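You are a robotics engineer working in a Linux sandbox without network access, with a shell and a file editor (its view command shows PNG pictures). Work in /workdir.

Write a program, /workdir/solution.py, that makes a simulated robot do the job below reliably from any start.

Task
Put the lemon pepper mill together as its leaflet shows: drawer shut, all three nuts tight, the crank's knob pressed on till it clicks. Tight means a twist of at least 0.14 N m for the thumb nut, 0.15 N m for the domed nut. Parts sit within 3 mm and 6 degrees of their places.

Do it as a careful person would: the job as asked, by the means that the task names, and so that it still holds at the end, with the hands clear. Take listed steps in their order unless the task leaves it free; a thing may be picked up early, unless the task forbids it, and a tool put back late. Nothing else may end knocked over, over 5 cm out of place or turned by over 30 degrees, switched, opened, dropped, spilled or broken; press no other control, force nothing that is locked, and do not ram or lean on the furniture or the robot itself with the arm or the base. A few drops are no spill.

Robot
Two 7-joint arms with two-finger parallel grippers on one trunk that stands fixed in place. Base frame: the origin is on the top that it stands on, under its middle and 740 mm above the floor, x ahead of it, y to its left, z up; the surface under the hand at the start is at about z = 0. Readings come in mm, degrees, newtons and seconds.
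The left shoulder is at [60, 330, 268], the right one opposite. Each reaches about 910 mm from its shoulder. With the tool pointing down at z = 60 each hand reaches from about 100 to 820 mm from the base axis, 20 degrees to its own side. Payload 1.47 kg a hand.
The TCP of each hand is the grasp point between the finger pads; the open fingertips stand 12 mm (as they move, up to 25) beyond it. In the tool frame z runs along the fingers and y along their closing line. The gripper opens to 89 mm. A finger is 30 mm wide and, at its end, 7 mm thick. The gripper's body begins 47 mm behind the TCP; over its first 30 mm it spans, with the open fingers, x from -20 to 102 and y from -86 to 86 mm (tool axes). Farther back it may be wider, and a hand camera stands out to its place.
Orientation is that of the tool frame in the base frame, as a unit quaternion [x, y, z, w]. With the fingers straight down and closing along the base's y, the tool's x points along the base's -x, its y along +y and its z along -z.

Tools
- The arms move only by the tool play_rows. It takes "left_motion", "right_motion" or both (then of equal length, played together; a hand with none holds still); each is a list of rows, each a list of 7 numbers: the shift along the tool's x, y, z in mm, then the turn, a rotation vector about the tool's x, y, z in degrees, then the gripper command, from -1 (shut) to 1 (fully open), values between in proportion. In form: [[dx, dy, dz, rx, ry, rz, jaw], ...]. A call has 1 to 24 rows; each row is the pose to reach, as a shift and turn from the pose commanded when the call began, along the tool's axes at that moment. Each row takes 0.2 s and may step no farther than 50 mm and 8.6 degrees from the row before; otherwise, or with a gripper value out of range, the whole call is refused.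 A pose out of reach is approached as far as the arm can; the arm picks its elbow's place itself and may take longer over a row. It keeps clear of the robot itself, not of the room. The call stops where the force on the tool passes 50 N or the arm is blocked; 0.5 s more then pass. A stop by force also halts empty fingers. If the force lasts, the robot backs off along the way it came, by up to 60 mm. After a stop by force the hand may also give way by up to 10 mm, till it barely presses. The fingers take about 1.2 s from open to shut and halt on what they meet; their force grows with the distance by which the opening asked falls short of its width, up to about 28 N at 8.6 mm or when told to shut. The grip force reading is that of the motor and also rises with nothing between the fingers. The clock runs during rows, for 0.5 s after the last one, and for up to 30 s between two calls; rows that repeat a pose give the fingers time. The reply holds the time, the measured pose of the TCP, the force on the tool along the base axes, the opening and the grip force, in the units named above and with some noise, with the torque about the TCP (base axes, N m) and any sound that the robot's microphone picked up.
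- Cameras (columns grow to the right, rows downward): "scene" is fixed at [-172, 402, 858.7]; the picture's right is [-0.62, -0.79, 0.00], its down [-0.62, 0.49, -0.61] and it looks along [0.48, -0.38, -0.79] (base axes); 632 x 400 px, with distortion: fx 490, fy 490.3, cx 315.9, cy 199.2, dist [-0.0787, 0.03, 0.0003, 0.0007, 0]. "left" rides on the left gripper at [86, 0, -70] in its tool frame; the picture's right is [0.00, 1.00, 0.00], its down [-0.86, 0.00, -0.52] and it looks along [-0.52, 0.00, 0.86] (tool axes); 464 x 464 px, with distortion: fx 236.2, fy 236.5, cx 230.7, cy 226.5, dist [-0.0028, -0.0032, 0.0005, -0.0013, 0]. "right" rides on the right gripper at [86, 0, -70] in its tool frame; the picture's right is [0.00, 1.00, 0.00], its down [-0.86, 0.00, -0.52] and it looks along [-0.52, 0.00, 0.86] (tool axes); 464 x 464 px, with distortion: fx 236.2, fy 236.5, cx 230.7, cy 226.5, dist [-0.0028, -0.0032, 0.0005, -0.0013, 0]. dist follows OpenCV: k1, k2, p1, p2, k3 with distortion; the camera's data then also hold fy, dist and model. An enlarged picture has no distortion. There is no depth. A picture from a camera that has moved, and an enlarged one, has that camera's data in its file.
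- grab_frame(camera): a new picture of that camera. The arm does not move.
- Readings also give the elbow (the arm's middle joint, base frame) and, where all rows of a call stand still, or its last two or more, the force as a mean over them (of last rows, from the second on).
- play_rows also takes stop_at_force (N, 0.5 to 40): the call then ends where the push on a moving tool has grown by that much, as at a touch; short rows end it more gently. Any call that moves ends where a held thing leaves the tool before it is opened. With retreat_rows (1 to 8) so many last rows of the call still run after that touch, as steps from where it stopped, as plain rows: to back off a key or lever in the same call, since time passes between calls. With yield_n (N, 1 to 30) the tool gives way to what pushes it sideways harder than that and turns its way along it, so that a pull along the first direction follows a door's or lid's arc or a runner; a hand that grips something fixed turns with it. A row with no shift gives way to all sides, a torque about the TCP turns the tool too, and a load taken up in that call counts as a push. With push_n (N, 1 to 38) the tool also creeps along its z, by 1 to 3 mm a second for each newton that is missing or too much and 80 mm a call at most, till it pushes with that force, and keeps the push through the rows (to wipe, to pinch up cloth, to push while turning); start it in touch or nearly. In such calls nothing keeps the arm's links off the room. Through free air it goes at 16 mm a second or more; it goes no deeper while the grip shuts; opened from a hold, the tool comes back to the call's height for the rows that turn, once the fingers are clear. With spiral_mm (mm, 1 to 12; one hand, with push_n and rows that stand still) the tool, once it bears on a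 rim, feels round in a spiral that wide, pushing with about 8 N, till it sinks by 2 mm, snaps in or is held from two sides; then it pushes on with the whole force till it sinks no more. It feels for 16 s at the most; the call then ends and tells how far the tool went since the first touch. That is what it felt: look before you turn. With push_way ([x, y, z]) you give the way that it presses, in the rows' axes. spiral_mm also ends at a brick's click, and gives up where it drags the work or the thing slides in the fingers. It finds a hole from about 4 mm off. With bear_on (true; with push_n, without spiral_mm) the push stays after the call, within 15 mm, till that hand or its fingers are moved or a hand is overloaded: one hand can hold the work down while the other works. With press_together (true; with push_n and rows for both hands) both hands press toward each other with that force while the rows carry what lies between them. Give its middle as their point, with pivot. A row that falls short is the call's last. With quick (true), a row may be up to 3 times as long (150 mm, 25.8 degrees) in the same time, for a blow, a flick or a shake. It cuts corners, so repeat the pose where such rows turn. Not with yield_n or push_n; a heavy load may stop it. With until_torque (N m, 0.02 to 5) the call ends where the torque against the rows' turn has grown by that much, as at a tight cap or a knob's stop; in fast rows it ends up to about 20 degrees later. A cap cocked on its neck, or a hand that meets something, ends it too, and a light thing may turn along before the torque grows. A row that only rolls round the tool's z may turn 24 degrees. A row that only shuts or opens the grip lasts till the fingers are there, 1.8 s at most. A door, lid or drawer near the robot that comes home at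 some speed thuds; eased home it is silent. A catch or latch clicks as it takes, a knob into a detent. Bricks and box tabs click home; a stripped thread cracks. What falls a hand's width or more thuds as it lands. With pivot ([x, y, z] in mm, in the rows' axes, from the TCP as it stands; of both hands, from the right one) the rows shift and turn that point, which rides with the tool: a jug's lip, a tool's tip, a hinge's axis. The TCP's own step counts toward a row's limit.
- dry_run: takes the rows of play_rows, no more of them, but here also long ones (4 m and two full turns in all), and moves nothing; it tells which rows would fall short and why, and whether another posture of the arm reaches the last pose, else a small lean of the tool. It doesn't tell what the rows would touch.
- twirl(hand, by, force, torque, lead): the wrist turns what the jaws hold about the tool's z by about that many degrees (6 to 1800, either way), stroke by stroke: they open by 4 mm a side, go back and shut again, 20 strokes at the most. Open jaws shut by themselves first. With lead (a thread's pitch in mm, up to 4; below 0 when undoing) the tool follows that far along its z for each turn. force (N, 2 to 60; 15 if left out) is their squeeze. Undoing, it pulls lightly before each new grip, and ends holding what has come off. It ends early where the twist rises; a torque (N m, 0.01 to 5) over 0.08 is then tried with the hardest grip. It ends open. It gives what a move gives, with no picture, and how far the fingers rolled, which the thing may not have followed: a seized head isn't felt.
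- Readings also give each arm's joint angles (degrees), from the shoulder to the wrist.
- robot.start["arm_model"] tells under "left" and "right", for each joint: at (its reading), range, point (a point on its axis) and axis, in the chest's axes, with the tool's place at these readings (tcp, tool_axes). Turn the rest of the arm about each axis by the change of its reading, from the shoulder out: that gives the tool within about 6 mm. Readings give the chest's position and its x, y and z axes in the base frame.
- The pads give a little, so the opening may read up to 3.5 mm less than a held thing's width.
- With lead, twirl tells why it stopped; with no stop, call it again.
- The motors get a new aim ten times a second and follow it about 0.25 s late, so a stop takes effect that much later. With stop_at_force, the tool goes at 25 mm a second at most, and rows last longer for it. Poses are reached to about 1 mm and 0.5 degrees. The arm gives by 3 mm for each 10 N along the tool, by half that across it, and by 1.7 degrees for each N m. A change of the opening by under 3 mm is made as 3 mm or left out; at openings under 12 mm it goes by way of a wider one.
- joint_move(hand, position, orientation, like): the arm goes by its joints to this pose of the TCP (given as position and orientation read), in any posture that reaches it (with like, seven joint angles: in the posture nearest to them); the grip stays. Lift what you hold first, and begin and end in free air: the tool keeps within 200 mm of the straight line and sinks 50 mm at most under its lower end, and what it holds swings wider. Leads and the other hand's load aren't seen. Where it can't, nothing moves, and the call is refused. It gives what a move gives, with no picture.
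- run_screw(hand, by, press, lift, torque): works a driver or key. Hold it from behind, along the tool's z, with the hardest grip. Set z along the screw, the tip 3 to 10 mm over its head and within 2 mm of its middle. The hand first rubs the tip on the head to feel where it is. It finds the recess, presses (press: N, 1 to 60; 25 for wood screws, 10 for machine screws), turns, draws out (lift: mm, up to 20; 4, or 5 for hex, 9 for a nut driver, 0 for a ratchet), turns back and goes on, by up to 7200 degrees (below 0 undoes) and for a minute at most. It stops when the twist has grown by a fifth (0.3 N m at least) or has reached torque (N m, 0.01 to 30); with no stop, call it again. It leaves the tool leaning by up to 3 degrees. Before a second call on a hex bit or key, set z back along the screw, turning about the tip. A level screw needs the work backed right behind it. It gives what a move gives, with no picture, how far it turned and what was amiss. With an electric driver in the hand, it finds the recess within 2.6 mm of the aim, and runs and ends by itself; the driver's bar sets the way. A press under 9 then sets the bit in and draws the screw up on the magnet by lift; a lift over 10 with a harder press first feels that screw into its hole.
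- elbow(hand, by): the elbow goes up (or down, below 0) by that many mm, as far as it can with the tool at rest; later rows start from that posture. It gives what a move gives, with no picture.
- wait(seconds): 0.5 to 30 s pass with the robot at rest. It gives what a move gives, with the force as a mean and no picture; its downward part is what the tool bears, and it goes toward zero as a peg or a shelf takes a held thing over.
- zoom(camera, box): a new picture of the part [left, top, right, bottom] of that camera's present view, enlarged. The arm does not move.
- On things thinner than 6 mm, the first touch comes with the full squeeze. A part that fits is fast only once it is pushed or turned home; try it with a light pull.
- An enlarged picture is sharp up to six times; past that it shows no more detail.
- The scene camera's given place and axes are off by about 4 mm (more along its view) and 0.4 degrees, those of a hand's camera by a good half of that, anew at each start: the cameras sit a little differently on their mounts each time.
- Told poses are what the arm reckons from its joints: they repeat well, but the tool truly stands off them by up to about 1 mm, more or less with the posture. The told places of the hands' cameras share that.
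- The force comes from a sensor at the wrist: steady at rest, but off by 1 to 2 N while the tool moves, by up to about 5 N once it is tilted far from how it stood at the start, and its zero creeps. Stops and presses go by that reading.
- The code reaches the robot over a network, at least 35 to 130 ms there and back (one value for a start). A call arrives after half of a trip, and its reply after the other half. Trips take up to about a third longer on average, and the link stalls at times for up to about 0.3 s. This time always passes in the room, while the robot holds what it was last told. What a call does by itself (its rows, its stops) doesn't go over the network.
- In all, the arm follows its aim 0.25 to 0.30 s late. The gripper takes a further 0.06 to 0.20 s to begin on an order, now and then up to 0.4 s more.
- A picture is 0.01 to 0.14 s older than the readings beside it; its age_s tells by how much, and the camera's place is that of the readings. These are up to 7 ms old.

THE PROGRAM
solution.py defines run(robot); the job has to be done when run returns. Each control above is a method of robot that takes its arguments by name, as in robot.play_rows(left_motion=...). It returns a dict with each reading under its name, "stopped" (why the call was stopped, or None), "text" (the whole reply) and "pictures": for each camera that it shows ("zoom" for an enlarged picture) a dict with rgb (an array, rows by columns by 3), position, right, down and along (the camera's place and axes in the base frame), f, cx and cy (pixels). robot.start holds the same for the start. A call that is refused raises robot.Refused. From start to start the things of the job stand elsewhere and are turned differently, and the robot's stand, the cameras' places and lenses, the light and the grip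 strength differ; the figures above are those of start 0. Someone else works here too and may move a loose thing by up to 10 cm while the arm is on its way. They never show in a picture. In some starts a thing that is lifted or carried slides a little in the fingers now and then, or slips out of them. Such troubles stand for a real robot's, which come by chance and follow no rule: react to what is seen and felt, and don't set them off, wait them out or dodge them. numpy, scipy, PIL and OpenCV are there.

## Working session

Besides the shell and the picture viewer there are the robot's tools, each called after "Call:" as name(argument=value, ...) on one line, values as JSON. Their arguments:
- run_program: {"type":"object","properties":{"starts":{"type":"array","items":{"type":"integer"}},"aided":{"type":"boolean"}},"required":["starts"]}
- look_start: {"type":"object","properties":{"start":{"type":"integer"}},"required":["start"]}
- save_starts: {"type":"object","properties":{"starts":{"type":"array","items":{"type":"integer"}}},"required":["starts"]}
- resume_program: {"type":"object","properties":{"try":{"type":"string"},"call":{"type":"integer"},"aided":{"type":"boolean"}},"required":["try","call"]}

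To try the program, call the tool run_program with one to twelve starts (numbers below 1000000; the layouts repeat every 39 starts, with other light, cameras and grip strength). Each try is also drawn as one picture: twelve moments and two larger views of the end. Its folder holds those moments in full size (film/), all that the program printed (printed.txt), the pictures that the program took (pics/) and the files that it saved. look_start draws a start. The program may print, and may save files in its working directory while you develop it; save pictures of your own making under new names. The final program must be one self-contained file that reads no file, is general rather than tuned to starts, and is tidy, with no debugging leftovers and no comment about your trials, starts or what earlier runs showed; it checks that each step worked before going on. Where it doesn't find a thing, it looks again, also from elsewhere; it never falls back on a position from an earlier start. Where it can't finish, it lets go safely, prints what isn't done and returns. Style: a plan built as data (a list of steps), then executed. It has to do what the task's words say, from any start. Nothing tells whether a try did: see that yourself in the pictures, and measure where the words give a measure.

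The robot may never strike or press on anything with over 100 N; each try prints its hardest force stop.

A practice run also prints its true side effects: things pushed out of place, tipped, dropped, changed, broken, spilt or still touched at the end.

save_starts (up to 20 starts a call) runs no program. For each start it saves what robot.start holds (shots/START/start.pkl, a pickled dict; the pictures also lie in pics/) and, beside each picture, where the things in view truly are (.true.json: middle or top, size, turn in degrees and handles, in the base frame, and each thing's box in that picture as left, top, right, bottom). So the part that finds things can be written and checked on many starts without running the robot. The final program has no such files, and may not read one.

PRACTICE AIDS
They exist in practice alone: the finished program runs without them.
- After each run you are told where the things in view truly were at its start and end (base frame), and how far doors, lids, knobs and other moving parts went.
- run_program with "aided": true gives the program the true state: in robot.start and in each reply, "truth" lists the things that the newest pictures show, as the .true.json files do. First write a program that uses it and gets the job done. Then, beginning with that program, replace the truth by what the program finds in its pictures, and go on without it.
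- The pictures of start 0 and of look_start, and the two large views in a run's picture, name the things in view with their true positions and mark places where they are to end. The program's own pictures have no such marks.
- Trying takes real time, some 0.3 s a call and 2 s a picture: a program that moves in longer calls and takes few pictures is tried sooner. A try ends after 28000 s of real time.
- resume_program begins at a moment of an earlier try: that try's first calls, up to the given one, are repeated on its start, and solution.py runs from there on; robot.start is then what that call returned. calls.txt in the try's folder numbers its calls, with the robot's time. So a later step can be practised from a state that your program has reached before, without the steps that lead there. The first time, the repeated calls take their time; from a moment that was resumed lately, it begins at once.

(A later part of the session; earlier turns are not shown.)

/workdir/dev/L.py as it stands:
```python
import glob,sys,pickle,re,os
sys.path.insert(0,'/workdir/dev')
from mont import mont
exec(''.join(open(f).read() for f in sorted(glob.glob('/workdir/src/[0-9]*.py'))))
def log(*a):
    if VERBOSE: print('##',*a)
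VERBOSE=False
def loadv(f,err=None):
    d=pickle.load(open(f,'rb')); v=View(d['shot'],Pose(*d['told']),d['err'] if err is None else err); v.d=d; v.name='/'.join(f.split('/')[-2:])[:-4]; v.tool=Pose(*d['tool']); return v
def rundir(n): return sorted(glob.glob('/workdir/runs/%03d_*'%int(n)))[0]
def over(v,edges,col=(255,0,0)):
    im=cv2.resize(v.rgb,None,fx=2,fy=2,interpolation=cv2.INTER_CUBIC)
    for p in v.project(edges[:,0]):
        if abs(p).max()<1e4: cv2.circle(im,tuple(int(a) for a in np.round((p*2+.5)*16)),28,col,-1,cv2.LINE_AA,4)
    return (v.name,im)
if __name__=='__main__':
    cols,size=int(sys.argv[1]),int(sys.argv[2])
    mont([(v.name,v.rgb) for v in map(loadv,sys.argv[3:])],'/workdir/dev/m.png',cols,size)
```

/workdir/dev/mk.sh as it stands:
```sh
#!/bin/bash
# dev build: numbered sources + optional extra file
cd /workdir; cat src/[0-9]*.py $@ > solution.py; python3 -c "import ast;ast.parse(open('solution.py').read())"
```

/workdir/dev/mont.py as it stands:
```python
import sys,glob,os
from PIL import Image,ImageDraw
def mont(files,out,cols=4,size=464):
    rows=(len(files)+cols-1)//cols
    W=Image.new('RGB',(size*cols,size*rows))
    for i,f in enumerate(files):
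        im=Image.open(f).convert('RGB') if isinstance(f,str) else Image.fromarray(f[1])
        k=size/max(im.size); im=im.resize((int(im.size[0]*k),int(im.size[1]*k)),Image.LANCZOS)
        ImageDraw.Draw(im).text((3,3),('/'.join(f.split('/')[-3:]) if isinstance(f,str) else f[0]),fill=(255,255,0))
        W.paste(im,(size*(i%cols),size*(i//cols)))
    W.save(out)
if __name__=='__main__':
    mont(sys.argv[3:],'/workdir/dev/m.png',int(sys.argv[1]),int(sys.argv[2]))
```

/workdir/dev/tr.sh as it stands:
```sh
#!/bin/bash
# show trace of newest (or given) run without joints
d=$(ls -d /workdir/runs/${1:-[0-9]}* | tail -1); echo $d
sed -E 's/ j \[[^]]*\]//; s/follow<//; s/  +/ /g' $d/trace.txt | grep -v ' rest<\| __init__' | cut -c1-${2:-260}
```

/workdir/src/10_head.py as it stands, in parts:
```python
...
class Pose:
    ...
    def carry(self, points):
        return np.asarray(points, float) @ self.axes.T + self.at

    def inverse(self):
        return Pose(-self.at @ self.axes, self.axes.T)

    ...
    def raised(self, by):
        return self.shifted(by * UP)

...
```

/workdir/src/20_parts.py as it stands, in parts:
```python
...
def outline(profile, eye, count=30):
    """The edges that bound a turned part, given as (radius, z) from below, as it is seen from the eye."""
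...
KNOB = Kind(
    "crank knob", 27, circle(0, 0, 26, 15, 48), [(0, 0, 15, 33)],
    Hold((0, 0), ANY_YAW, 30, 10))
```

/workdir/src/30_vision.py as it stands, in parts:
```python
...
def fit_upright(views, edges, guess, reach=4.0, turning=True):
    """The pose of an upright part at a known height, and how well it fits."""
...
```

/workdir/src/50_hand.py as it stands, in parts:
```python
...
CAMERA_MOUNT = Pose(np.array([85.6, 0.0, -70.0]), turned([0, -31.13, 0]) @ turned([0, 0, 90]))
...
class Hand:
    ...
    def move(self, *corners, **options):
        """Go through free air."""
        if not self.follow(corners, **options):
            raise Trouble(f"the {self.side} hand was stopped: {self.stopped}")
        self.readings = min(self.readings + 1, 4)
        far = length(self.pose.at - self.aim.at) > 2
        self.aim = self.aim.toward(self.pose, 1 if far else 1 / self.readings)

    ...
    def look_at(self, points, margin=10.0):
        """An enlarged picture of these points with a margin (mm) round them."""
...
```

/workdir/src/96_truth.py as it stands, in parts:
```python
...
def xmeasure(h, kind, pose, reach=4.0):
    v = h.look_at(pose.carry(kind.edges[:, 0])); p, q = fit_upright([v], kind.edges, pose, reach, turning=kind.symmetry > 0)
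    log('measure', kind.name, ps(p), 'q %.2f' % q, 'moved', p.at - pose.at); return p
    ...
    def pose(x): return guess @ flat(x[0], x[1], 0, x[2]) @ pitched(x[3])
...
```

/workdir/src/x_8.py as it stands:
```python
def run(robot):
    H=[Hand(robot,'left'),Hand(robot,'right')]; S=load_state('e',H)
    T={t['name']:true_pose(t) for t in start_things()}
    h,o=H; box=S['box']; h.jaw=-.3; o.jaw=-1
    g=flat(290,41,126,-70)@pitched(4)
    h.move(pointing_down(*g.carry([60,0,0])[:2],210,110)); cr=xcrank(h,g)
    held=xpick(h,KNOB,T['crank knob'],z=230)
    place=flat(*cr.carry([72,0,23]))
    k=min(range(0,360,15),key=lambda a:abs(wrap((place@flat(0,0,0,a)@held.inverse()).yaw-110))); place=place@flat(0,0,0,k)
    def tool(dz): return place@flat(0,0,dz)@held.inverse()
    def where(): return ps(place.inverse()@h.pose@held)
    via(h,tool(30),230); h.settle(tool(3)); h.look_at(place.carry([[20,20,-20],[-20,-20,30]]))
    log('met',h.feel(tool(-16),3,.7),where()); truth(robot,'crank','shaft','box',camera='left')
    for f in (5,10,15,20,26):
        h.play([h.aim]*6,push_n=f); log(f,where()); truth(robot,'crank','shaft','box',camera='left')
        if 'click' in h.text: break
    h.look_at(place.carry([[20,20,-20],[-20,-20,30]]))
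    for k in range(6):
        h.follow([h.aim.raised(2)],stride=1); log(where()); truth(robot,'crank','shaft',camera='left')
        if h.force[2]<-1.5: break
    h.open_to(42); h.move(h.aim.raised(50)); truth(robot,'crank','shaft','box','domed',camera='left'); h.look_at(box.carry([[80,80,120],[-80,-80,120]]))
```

View /workdir/dev/m.png

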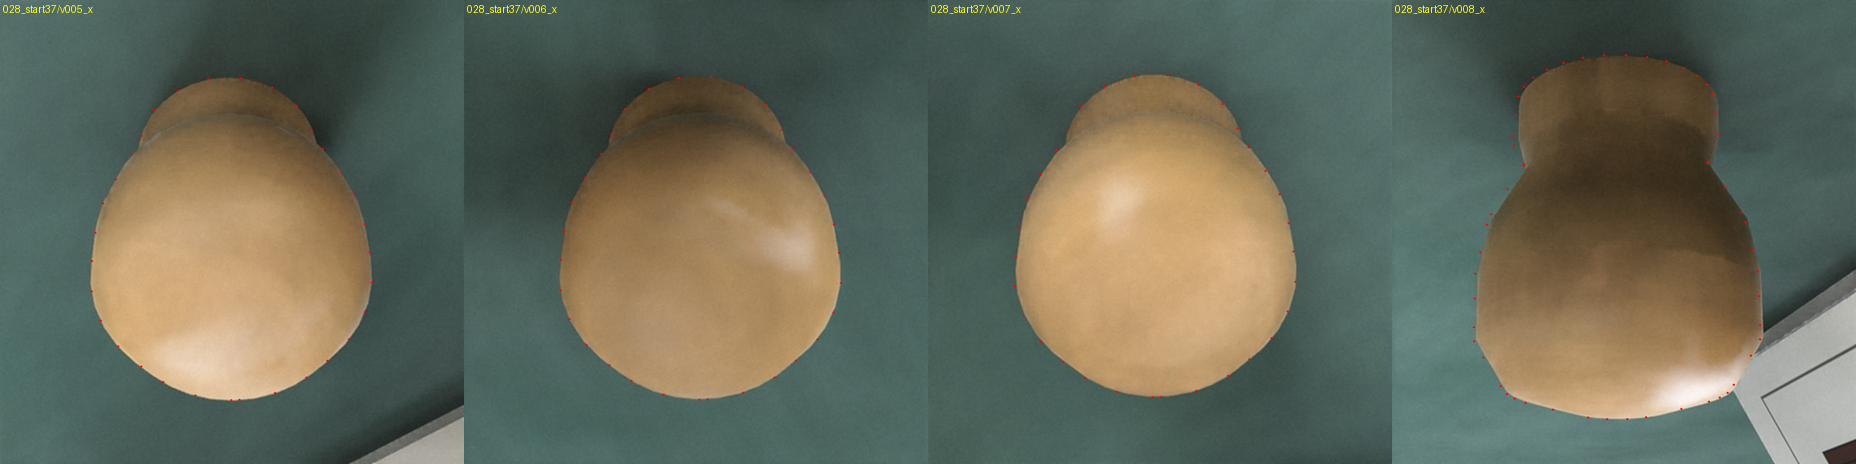

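```bash
cd /workdir && python3 - <<'EOF'
s=open('src/96_truth.py').read()
s=s.replace("    v = h.look_at(pose.carry(kind.edges[:, 0])); p, q = fit_upright([v], kind.edges, pose, reach, turning=kind.symmetry > 0)",
"""    E = kind.edges
    if kind is KNOB: E = outline([(11, 0), (11, 4), (9.5, 7.2), (13.8, 14.6), (15, 20.3), (15, 27.2), (12, 32.2), (5, 34.4)], pose.inverse().carry((h.pose @ CAMERA_MOUNT).at), 50)
    v = h.look_at(pose.carry(E[:, 0])); p, q = fit_upright([v], E, pose, reach, turning=kind.symmetry > 0)""")
open('src/96_truth.py','w').write(s)
s=open('src/x_8.py').read()
s=s.replace("h.move(h.aim.raised(50))","h.move(h.pose.raised(50))")
open('src/x_8.py','w').write(s)
EOF
tail -1 runs/027_start37/trace.txt; dev/mk.sh src/x_8.py
```

```text
t: 860.6 l follow<move [317.4 -32.3 201.5] yaw 104.8 F [-0.4  0.5 -0.2] T [-0.07 -0.07  0.02] w 42.3 j [ 25  -4  29 125   2  58 -22] 
```

Call:
resume_program(try="026_start37", call=538, aided=true)

```text
start 37: the program ran to its end; ended at 869 s after 55 calls; force stops 0; side effects: none; picture: runs/029_start37/film.png
truly, at the start (base frame, mm): mill box middle [289.0, 43.0, 44.0], turned -92.0 degrees; mill drawer middle [85.0, 182.0, 20.0], turned 53.0 degrees; ring burr middle [371.0, 348.0, 14.0], turned -160.0 degrees; burr shaft middle [289.0, 277.0, 46.0], turned 37.0 degrees; copper hopper middle [378.0, 224.0, 18.0], turned 83.0 degrees; setting collar middle [151.0, -14.0, 7.0], turned 61.0 degrees; crank middle [145.0, -102.0, 12.0], turned -15.0 degrees; thumb nut middle [253.0, -143.0, 8.0], turned 49.0 degrees; thumb nut middle [245.0, -75.0, 8.0], turned 145.0 degrees; domed nut middle [375.0, -27.0, 10.0], turned 98.0 degrees; crank knob middle [421.0, -78.0, 17.0],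 turned -57.0 degrees; leaflet middle [565.0, 43.0, 133.0], turned -90.0 degrees; juice glass middle [300.0, -360.0, 31.0], turned -90.0 degrees
truly, at the end (base frame, mm): mill box middle [290.0, 43.0, 44.0], turned -92.0 degrees; mill drawer middle [272.0, 43.0, 28.0], turned -92.0 degrees; ring burr middle [289.0, 43.0, 70.0], turned 147.0 degrees; burr shaft middle [290.0, 42.0, 103.0], turned 21.0 degrees; copper hopper middle [289.0, 42.0, 92.0], turned 88.0 degrees; setting collar middle [290.0, 42.0, 117.0], turned 87.0 degrees; crank middle [303.0, 8.0, 135.0], turned -69.0 degrees; thumb nut middle [287.0, -19.0, 86.0], turned -30.0 degrees; thumb nut middle [245.0, -75.0, 8.0], turned 145.0 degrees; domed nut middle [290.0, 40.0, 148.0], turned 155.0 degrees; crank knob middle [316.0, -28.0, 147.0], turned -90.0 degrees; leaflet middle [565.0, 43.0, 133.0], turned -90.0 degrees; juice glass middle [300.0, -360.0, 31.0], turned -90.0 degrees; large cone middle [210.0, -410.0, 28.0], turned -90.0 degrees
```

```bash
cd /workdir && dev/tr.sh "" 400 | grep -v 'calib \[.*yaw.*F\|park\|PIC\|settle\|via\|move<xpick\|feel<xpick\| move \| rest ' | sed 's/: the force on the tool changed by as much.*//' | tail -n 150; tail -1 runs/029_start37/calls.txt; python3 dev/L.py 6 320 runs/029_start37/v*.pkl
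```

```text
/workdir/runs/029_start37
## crank [290.84 41.24 126. ] yaw -70.2 tilt 2.3 0.75 pin [315.48 -27.34 146.07]
t: 821.6 l open_to<xpick [420.8 -78.1 64. ] yaw 138.1 F [-0.2 0.5 -0.4] T [-0.06 -0.03 0.01] w 46.0 
## measure crank knob [420.77 -77.84 0. ] yaw -57.0 tilt 0.0 q 1.00 moved [-0.23 0.16 0. ]
## met False
t: 828.9 l open_to<xpick [420.9 -77.7 35. ] yaw 138.1 F [-0.5 0.5 -0.2] T [-0.07 -0.08 0.01] w 28.8 
## measure crank knob [420.82 -77.66 0. ] yaw -57.0 tilt 0.0 q 0.80 moved [0.06 0.19 0. ]
t: 846.3 l feel [315.7 -27.1 167.4] yaw 105.3 F [-1. 2.9 -0.1] T [0.02 0. 0.02] w 28.8 
t: 847.9 l feel [316. -26.8 166.8] yaw 105.2 F [-0.5 1.5 1.2] T [ 0.01 -0.01 0.02] w 28.8 stopped in row 4 (left hand)
## met True [ -0.67 0.44 -14.27] yaw 0.1 tilt 0.1
## TRUE mill box [289. 43. 0.] -92.0 tilt 0 [0.0, 88.0] {}
## TRUE burr shaft [290. 42. 56.] 22.0 tilt 2 [56.0, 150.0] {}
## TRUE crank [290.46 40.68 120. ] -69.0 tilt 4 [120.0, 150.0] {}
## TRUE crank knob [316. -27. 132.] -90.0 tilt 0 [132.0, 165.0] {}
t: 849.9 l [316.1 -27. 165.9] yaw 105.3 F [-1. 2.2 4.3] T [0.09 0. 0.02] w 28.8 
## 5 [ -0.47 0.54 -15.17] yaw 0.2 tilt 0.1
## TRUE mill box [289. 43. 0.] -92.0 tilt 0 [0.0, 88.0] {}
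## TRUE burr shaft [290. 42. 56.] 21.0 tilt 3 [56.0, 150.0] {}
## TRUE crank [290.46 40.68 119. ] -69.0 tilt 5 [119.0, 150.0] {}
## TRUE crank knob [316. -27. 131.] -90.0 tilt 0 [131.0, 164.0] {}
t: 851.8 l [316.5 -28.7 164.2] yaw 104.8 F [-1.1 2.7 9.7] T [0.02 0.04 0.02] w 28.8 
## 10 [ 1.26 1.1 -16.87] yaw -0.3 tilt 0.2
## TRUE mill box [289. 43. 0.] -92.0 tilt 0 [0.0, 88.0] {}
## TRUE burr shaft [290. 42. 56.] 21.0 tilt 3 [56.0, 150.0] {}
## TRUE crank [290.46 40.68 119. ] -69.0 tilt 5 [119.0, 150.0] {}
## TRUE crank knob [316. -29. 128.] -90.0 tilt 4 [128.0, 164.0] {}
t: 853.8 l [317.3 -29.4 163. ] yaw 104.8 F [-1.5 3.2 14.5] T [0.02 0.02 0.02] w 28.8 
## 15 [ 2.09 2.06 -18.07] yaw -0.3 tilt 0.5
## TRUE mill box [290. 43. 0.] -92.0 tilt 0 [0.0, 88.0] {}
## TRUE burr shaft [290. 42. 56.] 21.0 tilt 3 [56.0, 150.0] {}
## TRUE crank [290.46 39.68 118. ] -69.0 tilt 6 [118.0, 150.0] {}
## TRUE crank knob [317. -29. 127.] -90.0 tilt 6 [127.0, 163.0] {}
t: 855.7 l [317.7 -29.3 161.4] yaw 105.0 F [-3.5 5.9 18.8] T [0.01 0.02 0.06] w 28.8 heard: snap
## 20 [ 2.08 2.48 -19.67] yaw -0.1 tilt 0.6
## TRUE mill box [290. 43. 0.] -92.0 tilt 0 [0.0, 88.0] {}
## TRUE burr shaft [290. 42. 56.] 21.0 tilt 3 [56.0, 150.0] {}
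## TRUE crank [291.46 39.68 117. ] -69.0 tilt 6 [117.0, 150.0] {}
## TRUE crank knob [317. -29. 125.] -90.0 tilt 6 [125.0, 162.0] {}
t: 857.6 l [318.8 -30.9 152.6] yaw 104.8 F [-2.2 3.6 20.1] T [-0.08 0.04 0.05] w 28.8 
## 26 [ 3.83 3.65 -28.47] yaw -0.3 tilt 0.8
## TRUE mill box [290. 43. 0.] -92.0 tilt 0 [0.0, 88.0] {}
## TRUE burr shaft [290. 42. 56.] 21.0 tilt 3 [56.0, 150.0] {}
## TRUE crank [290.89 39.45 117. ] -68.0 tilt 6 [117.0, 150.0] {}
## TRUE crank knob [318. -28. 125.] -90.0 tilt 6 [125.0, 162.0] {}
t: 859.9 l follow [318.4 -30.9 152.7] yaw 104.7 F [-0.7 3.1 16.9] T [-0.11 -0.04 -0.02] w 28.8 
## [ 3.77 3.29 -28.37] yaw -0.4 tilt 0.8
## TRUE burr shaft [290. 42. 56.] 21.0 tilt 3 [56.0, 150.0] {}
## TRUE crank [291.46 39.68 117. ] -69.0 tilt 6 [117.0, 150.0] {}
## TRUE crank knob [318. -29. 126.] -90.0 tilt 6 [126.0, 163.0] {}
t: 861.0 l follow [318.3 -30.7 153. ] yaw 104.7 F [-0.7 0.8 12.9] T [-0.12 -0.05 0.01] w 28.8 
## [ 3.58 3.09 -28.07] yaw -0.4 tilt 0.7
## TRUE burr shaft [290. 42. 56.] 21.0 tilt 3 [56.0, 150.0] {}
## TRUE crank [291.46 39.68 118. ] -69.0 tilt 6 [118.0, 150.0] {}
## TRUE crank knob [318. -28. 126.] -90.0 tilt 6 [126.0, 163.0] {}
t: 862.1 l follow [318. -30.5 153.6] yaw 104.7 F [ 0.7 -1.1 8.9] T [-0.18 -0.04 -0.01] w 28.8 
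## [ 3.39 2.69 -27.47] yaw -0.4 tilt 0.6
## TRUE burr shaft [290. 42. 56.] 21.0 tilt 3 [56.0, 150.0] {}
## TRUE crank [290.46 39.68 118. ] -69.0 tilt 5 [118.0, 150.0] {}
## TRUE crank knob [317. -28. 127.] -90.0 tilt 5 [127.0, 163.0] {}
t: 863.2 l follow [317.6 -30.3 154. ] yaw 104.7 F [ 1.2 -2.2 6.7] T [-0.17 -0.12 -0.03] w 28.3 
## [ 3.18 2.39 -27.07] yaw -0.4 tilt 0.7
## TRUE burr shaft [290. 42. 56.] 21.0 tilt 3 [56.0, 150.0] {}
## TRUE crank [290.46 39.68 119. ] -69.0 tilt 5 [119.0, 150.0] {}
## TRUE crank knob [317. -28. 127.] -90.0 tilt 5 [127.0, 163.0] {}
t: 864.4 l follow [317.2 -30. 154.3] yaw 104.7 F [ 0.7 -2.4 3.5] T [-0.2 -0.11 0.01] w 28.3 
## [ 2.84 1.93 -26.77] yaw -0.4 tilt 0.6
## TRUE burr shaft [290. 42. 56.] 21.0 tilt 3 [56.0, 150.0] {}
## TRUE crank [290.46 40.68 119. ] -69.0 tilt 5 [119.0, 150.0] {}
## TRUE crank knob [317. -28. 128.] -90.0 tilt 5 [128.0, 164.0] {}
t: 865.5 l follow [316.7 -29.8 155. ] yaw 104.7 F [ 1. -2.1 2.3] T [-0.14 -0.18 -0.03] w 28.3 
## [ 2.58 1.48 -26.07] yaw -0.4 tilt 0.6
## TRUE burr shaft [289. 42. 56.] 21.0 tilt 2 [56.0, 150.0] {}
## TRUE crank [289.46 40.68 120. ] -69.0 tilt 4 [120.0, 150.0] {}
## TRUE crank knob [316. -28. 128.] -90.0 tilt 4 [128.0, 164.0] {}
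t: 866.8 l open_to [315.8 -27.9 153.2] yaw 105.1 F [-0.5 0.5 -0.3] T [-0.06 -0.08 0.01] w 42.3 
## TRUE mill box [290. 43. 0.] -92.0 tilt 0 [0.0, 88.0] {}
## TRUE burr shaft [290. 42. 56.] 21.0 tilt 3 [56.0, 150.0] {}
## TRUE crank [290.46 40.68 120. ] -69.0 tilt 4 [120.0, 150.0] {}
## TRUE domed nut [290. 40. 137.] 155.0 tilt 3 [137.0, 159.0] {}
## TRUE crank knob [316. -28. 129.] -90.0 tilt 4 [129.0, 165.0] {}
593 869.2 s zoom
```

View /workdir/dev/m.png

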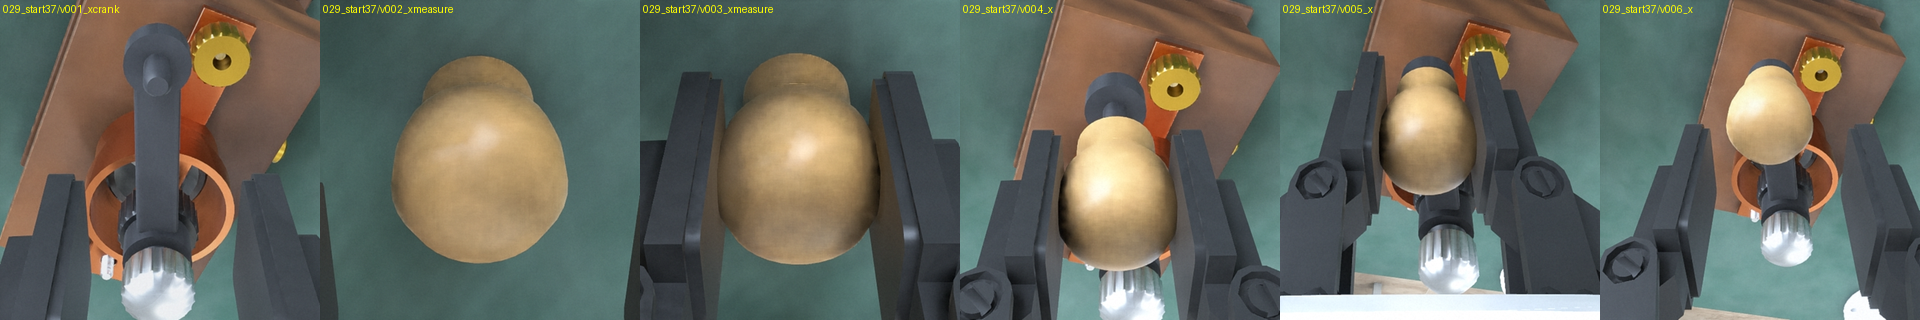

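```bash
cd /workdir && ls . src dev runs && cat dev/mk.sh && cat src/10_head.py src/20_parts.py
```

```text
.:
dev
pics
runs
shots
solution.py
src
start0

dev:
L.py
b2.py
base.py
cal37.npy
lay.py
leaf.png
m.png
m0.png
m1.png
meas1.py
meas2.py
meas3.py
meas4.py
mk.sh
mont.py
st_a.pkl
st_b.pkl
st_c.pkl
st_e.pkl
t1.py
t2.py
tr.sh
trace.txt
vt.py

runs:
003_start0
004_start11
005_start37
006_start26
007_start26
008_start37
009_start37
010_start0
010_start7
011_start37
012_start37
013_start37
014_start37
015_start37
016_start37
017_start37
018_start37
019_start37
020_start37
021_start37
022_start37
023_start37
024_start37
025_start37
026_start37
027_start37
028_start37
029_start37

src:
10_head.py
20_parts.py
30_vision.py
50_hand.py
95_dev.py
96_truth.py
x_2.py
x_3.py
x_4.py
x_5.py
x_6.py
x_7.py
x_8.py
x_9.py
x_box.py
x_drawer.py
x_probe.py
x_survey.py
#!/bin/bash
# dev build: numbered sources + optional extra file
cd /workdir; cat src/[0-9]*.py $@ > solution.py; python3 -c "import ast;ast.parse(open('solution.py').read())"
"""Puts the lemon pepper mill together in the order of its leaflet.

The job is the list PLAN at the end of this file. Every part is found with the hand cameras,
measured from close by, set in its place by feel and checked before the next one is taken.
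Lengths are in mm, angles in degrees, forces in N and torques in N m.
"""
from dataclasses import dataclass, field, replace

import cv2
import numpy as np
from scipy.spatial.transform import Rotation


class Trouble(Exception):
    """Something did not work; the step may be tried again."""


# ---------------------------------------------------------------- geometry

UP = np.array([0.0, 0.0, 1.0])


def wrap(angle, period=360.0):
    return (angle + period / 2) % period - period / 2


def length(vector):
    return float(np.linalg.norm(vector))


def bearing(vector):
    return float(np.degrees(np.arctan2(vector[1], vector[0])))


def turned(vector):
    """The matrix of a rotation vector."""
    return cv2.Rodrigues(np.radians(np.asarray(vector, float)))[0]


def turn_of(matrix):
    """The rotation vector of a matrix."""
    return Rotation.from_matrix(matrix).as_rotvec(degrees=True)


@dataclass(frozen=True, eq=False)
class Pose:
    at: np.ndarray
    axes: np.ndarray

    def __matmul__(self, other):
        return Pose(self.carry(other.at), self.axes @ other.axes)

    def carry(self, points):
        return np.asarray(points, float) @ self.axes.T + self.at

    def inverse(self):
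        return Pose(-self.at @ self.axes, self.axes.T)

    def shifted(self, by):
        return Pose(self.at + by, self.axes)

    def raised(self, by):
        return self.shifted(by * UP)

    def at_height(self, z):
        return self.raised(z - self.at[2])

    def toward(self, other, share):
        turn = turn_of(self.axes.T @ other.axes)
        return Pose(self.at + share * (other.at - self.at), self.axes @ turned(share * turn))

    @property
    def yaw(self):
        return wrap(bearing(self.axes[:, 1]) - 90)

    @property
    def tilt(self):
        return float(np.degrees(np.arccos(np.clip(self.axes[2, 2], -1, 1))))


def flat(x=0.0, y=0.0, z=0.0, yaw=0.0):
    """An upright pose."""
    return Pose(np.array([x, y, z], float), turned([0, 0, yaw]))


def pitched(angle):
    return Pose(np.zeros(3), turned([0, angle, 0]))


def pointing_down(x, y, z, yaw, lean=0.0):
    """A tool pose. At yaw 0 the camera is on the -x side; a positive lean lowers the camera."""
    return flat(x, y, z, yaw) @ pitched(180 - lean)


# ---------------------------------------------------------------- the parts
# An edge is an array of pairs of points: a sample, and a neighbour that gives its direction.

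def circle(x, y, z, radius, count=36, span=(0, 360)):
    angle = np.radians(span[0] + (span[1] - span[0]) * (np.arange(count) + 0.5) / count)
    angle = np.stack([angle, angle + 0.005], 1)
    return np.stack([x + radius * np.cos(angle), y + radius * np.sin(angle), z + 0 * angle], 2)


def line(start, end, count=16):
    share = (np.arange(count) + 1) / (count + 1)
    share = np.stack([share, share + 0.002], 1)[..., None]
    return np.array(start, float) * (1 - share) + np.array(end, float) * share


def rectangle(x0, x1, y0, y1, z, count=16):
    corners = [(x0, y0, z), (x1, y0, z), (x1, y1, z), (x0, y1, z)]
    return joined(*[line(corners[k - 1], corners[k], count) for k in range(4)])


def joined(*edges):
    return np.concatenate(edges)


def mirrored(edges, axis):
    """The edges together with their mirror image."""
    return joined(edges, edges * np.where(np.arange(3) == axis, -1, 1))


def outline(profile, eye, count=30):
    """The edges that bound a turned part, given as (radius, z) from below, as it is seen from the eye."""
    radius, z = np.array(profile, float).T
    rise, inward = np.diff(z), -np.diff(radius)
    facing = (rise * radius[:-1] + inward * (z[:-1] - eye[2])) / (rise * length(eye[:2]) + 1e-9)
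    graze = np.concatenate([[0], np.arccos(np.clip(facing, -1, 1)), [np.pi]])
    path = np.stack([radius.repeat(2), graze.repeat(2)[1:-1], z.repeat(2)])
    run = np.append(0, np.hypot(np.diff(path[1]) * path[0, 1:], 0.7 * np.diff(path[2])).cumsum())
    spots = (np.arange(count)[:, None] + [0.5, 0.52]) * run[-1] / count
    out, angle, up = (np.interp(spots, run, column) for column in path)
    edges = mirrored(np.stack([out * np.cos(angle), out * np.sin(angle), up], 2), 1)
    edges = flat(yaw=bearing(eye)).carry(edges)
    sight = edges[:, :1] + np.linspace(-0.25, 0.25, 40)[:, None] * (eye - edges[:, :1])
    solid = np.interp(sight[..., 2], z, radius, 0, 0)
    return edges[(np.hypot(sight[..., 0], sight[..., 1]) > solid - 0.2).all(1)]


def discs_over(x0, x1, y0, y1, top, radius=14):
    """Discs (x, y, radius, top) that cover a rectangle."""
    inset = 0.8 * radius
    xs, ys = (np.linspace(a + inset, b - inset, int((b - a) / (1.2 * radius))) for a, b in ((x0, x1), (y0, y1)))
    return [(x, y, radius, top) for x in xs for y in ys]


@dataclass(frozen=True)
class Hold:
    """A way to take a part: where, with which tool yaws, how wide it is there, how low the fingertips go."""
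    at: tuple
    yaws: tuple
    width: float
    tips: float
    spare: float = 16.0


@dataclass(frozen=True, eq=False)
class Kind:
    """The shape of a part, in a frame that stands on its underside."""
    name: str
    height: float
    edges: np.ndarray
    discs: list
    hold: Hold
    other_holds: tuple = ()
    symmetry: float = 0.0          # the turn after which it is the same again; 0 for round parts


ANY_YAW = tuple(range(0, 360, 15))

BOX = Kind(
    "mill box", 74,
    joined(rectangle(-76, 76, -48, 52, 74, 24), circle(0, 0, 74, 22.5, 40)),
    discs_over(-78, 78, -54, 54, 74) + [(-62, 0, 4, 88), (62, 0, 4, 88)],
    Hold((0, 34), (0, 180), 36, 59, 6), (Hold((0, -32), (0, 180), 32, 59, 6),), 360)
DRAWER = Kind(
    "drawer", 34.4,
    joined(mirrored(line((23.3, 2, 34.4), (23.3, 77, 34.4)), 0), mirrored(line((28.3, 2, 34.4), (28.3, 77, 34.4)), 0),
           line((-22, 79, 34.4), (22, 79, 34.4)), line((-22, -0.3, 38.5), (22, -0.3, 38.5))),
    discs_over(-29, 29, -6, 84, 39) + [(0, -17, 11, 28)],
    Hold((0, 19), (90, 270), 56.5, 8),
    (Hold((0, 42), (90, 270), 56.5, 8), Hold((0, 64), (90, 270), 56.5, 8), Hold((0, -20), (90, 270), 16, 6),
     Hold((0, 81.5), (0, 180), 5, 18)), 360)
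RING = Kind(
    "ring burr", 28, joined(circle(0, 0, 28, 17.95), circle(0, 0, 27, 22)), [(0, 0, 22, 28)],
    Hold((0, 0), ANY_YAW, 44, 18.5), (Hold((0, 0), ANY_YAW, 44, 6),))
SHAFT = Kind(
    "burr shaft", 92.6, joined(circle(0, 0, 92.6, 2, 16), rectangle(-4, 4, -4, 4, 80.8, 8), circle(0, 0, 69.3, 6, 24)),
    [(0, 0, 15, 22), (0, 0, 8, 93)],
    Hold((0, 0), (0, 90, 180, 270), 8, 71.5), (Hold((0, 0), ANY_YAW, 12, 40, 20),), 90)
HOPPER = Kind(
    "hopper", 36,
    joined(circle(0, 0, 36, 29.55), circle(0, 0, 36, 26.35), circle(0, 0, 36, 11.1, 16), circle(0, 0, 36, 6.4, 16),
           mirrored(joined(mirrored(line((42, 11, 4), (72, 11, 4), 10), 1), line((73, -10, 4), (73, 10, 4), 6),
                           circle(62, 0, 4, 3.8, 10)), 0)),
    [(0, 0, 30, 36)] + [(x, 0, 14, 4) for x in (-64, -50, -36, 36, 50, 64)],
    Hold((0, 0), (0, 180, 30, 150, 210, 330), 59, 21), (Hold((0, 0), ANY_YAW, 59, 16),), 180)
THUMB_NUT = Kind(
    "thumb nut", 16, joined(circle(0, 0, 16, 10.03), circle(0, 0, 16, 3.3, 20)), [(0, 0, 11, 16)],
    Hold((0, 0), ANY_YAW, 22, 3))
COLLAR = Kind(
    "setting collar", 14, joined(circle(0, 0, 14, 14.05), circle(0, 0, 14, 6.5, 28)), [(0, 0, 15, 14)],
    Hold((0, 0), ANY_YAW, 30, 3))
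CRANK = Kind(
    "crank", 10,
    joined(circle(0, 0, 12, 12, 30, (40, 320)), rectangle(-4.4, 4.4, -4.4, 4.4, 12, 6),
           mirrored(line((14, 6.9, 8.2), (62, 6.9, 8.2)), 1), circle(72, 0, 9, 10, 24, (-130, 130))),
    [(0, 0, 12, 12), (18, 0, 9, 9), (30, 0, 9, 9), (42, 0, 9, 9), (54, 0, 9, 9), (72, 0, 10, 23)],
    Hold((30, 0), (0, 180), 14, 2), (Hold((42, 0), (0, 180), 14, 2),), 360)
DOMED_NUT = Kind(
    "domed nut", 16, circle(0, 0, 15.5, 11.2, 48), [(0, 0, 12, 20)],
    Hold((0, 0), ANY_YAW, 24, 3))
KNOB = Kind(
    "crank knob", 27, circle(0, 0, 26, 15, 48), [(0, 0, 15, 33)],
    Hold((0, 0), ANY_YAW, 30, 10))
```

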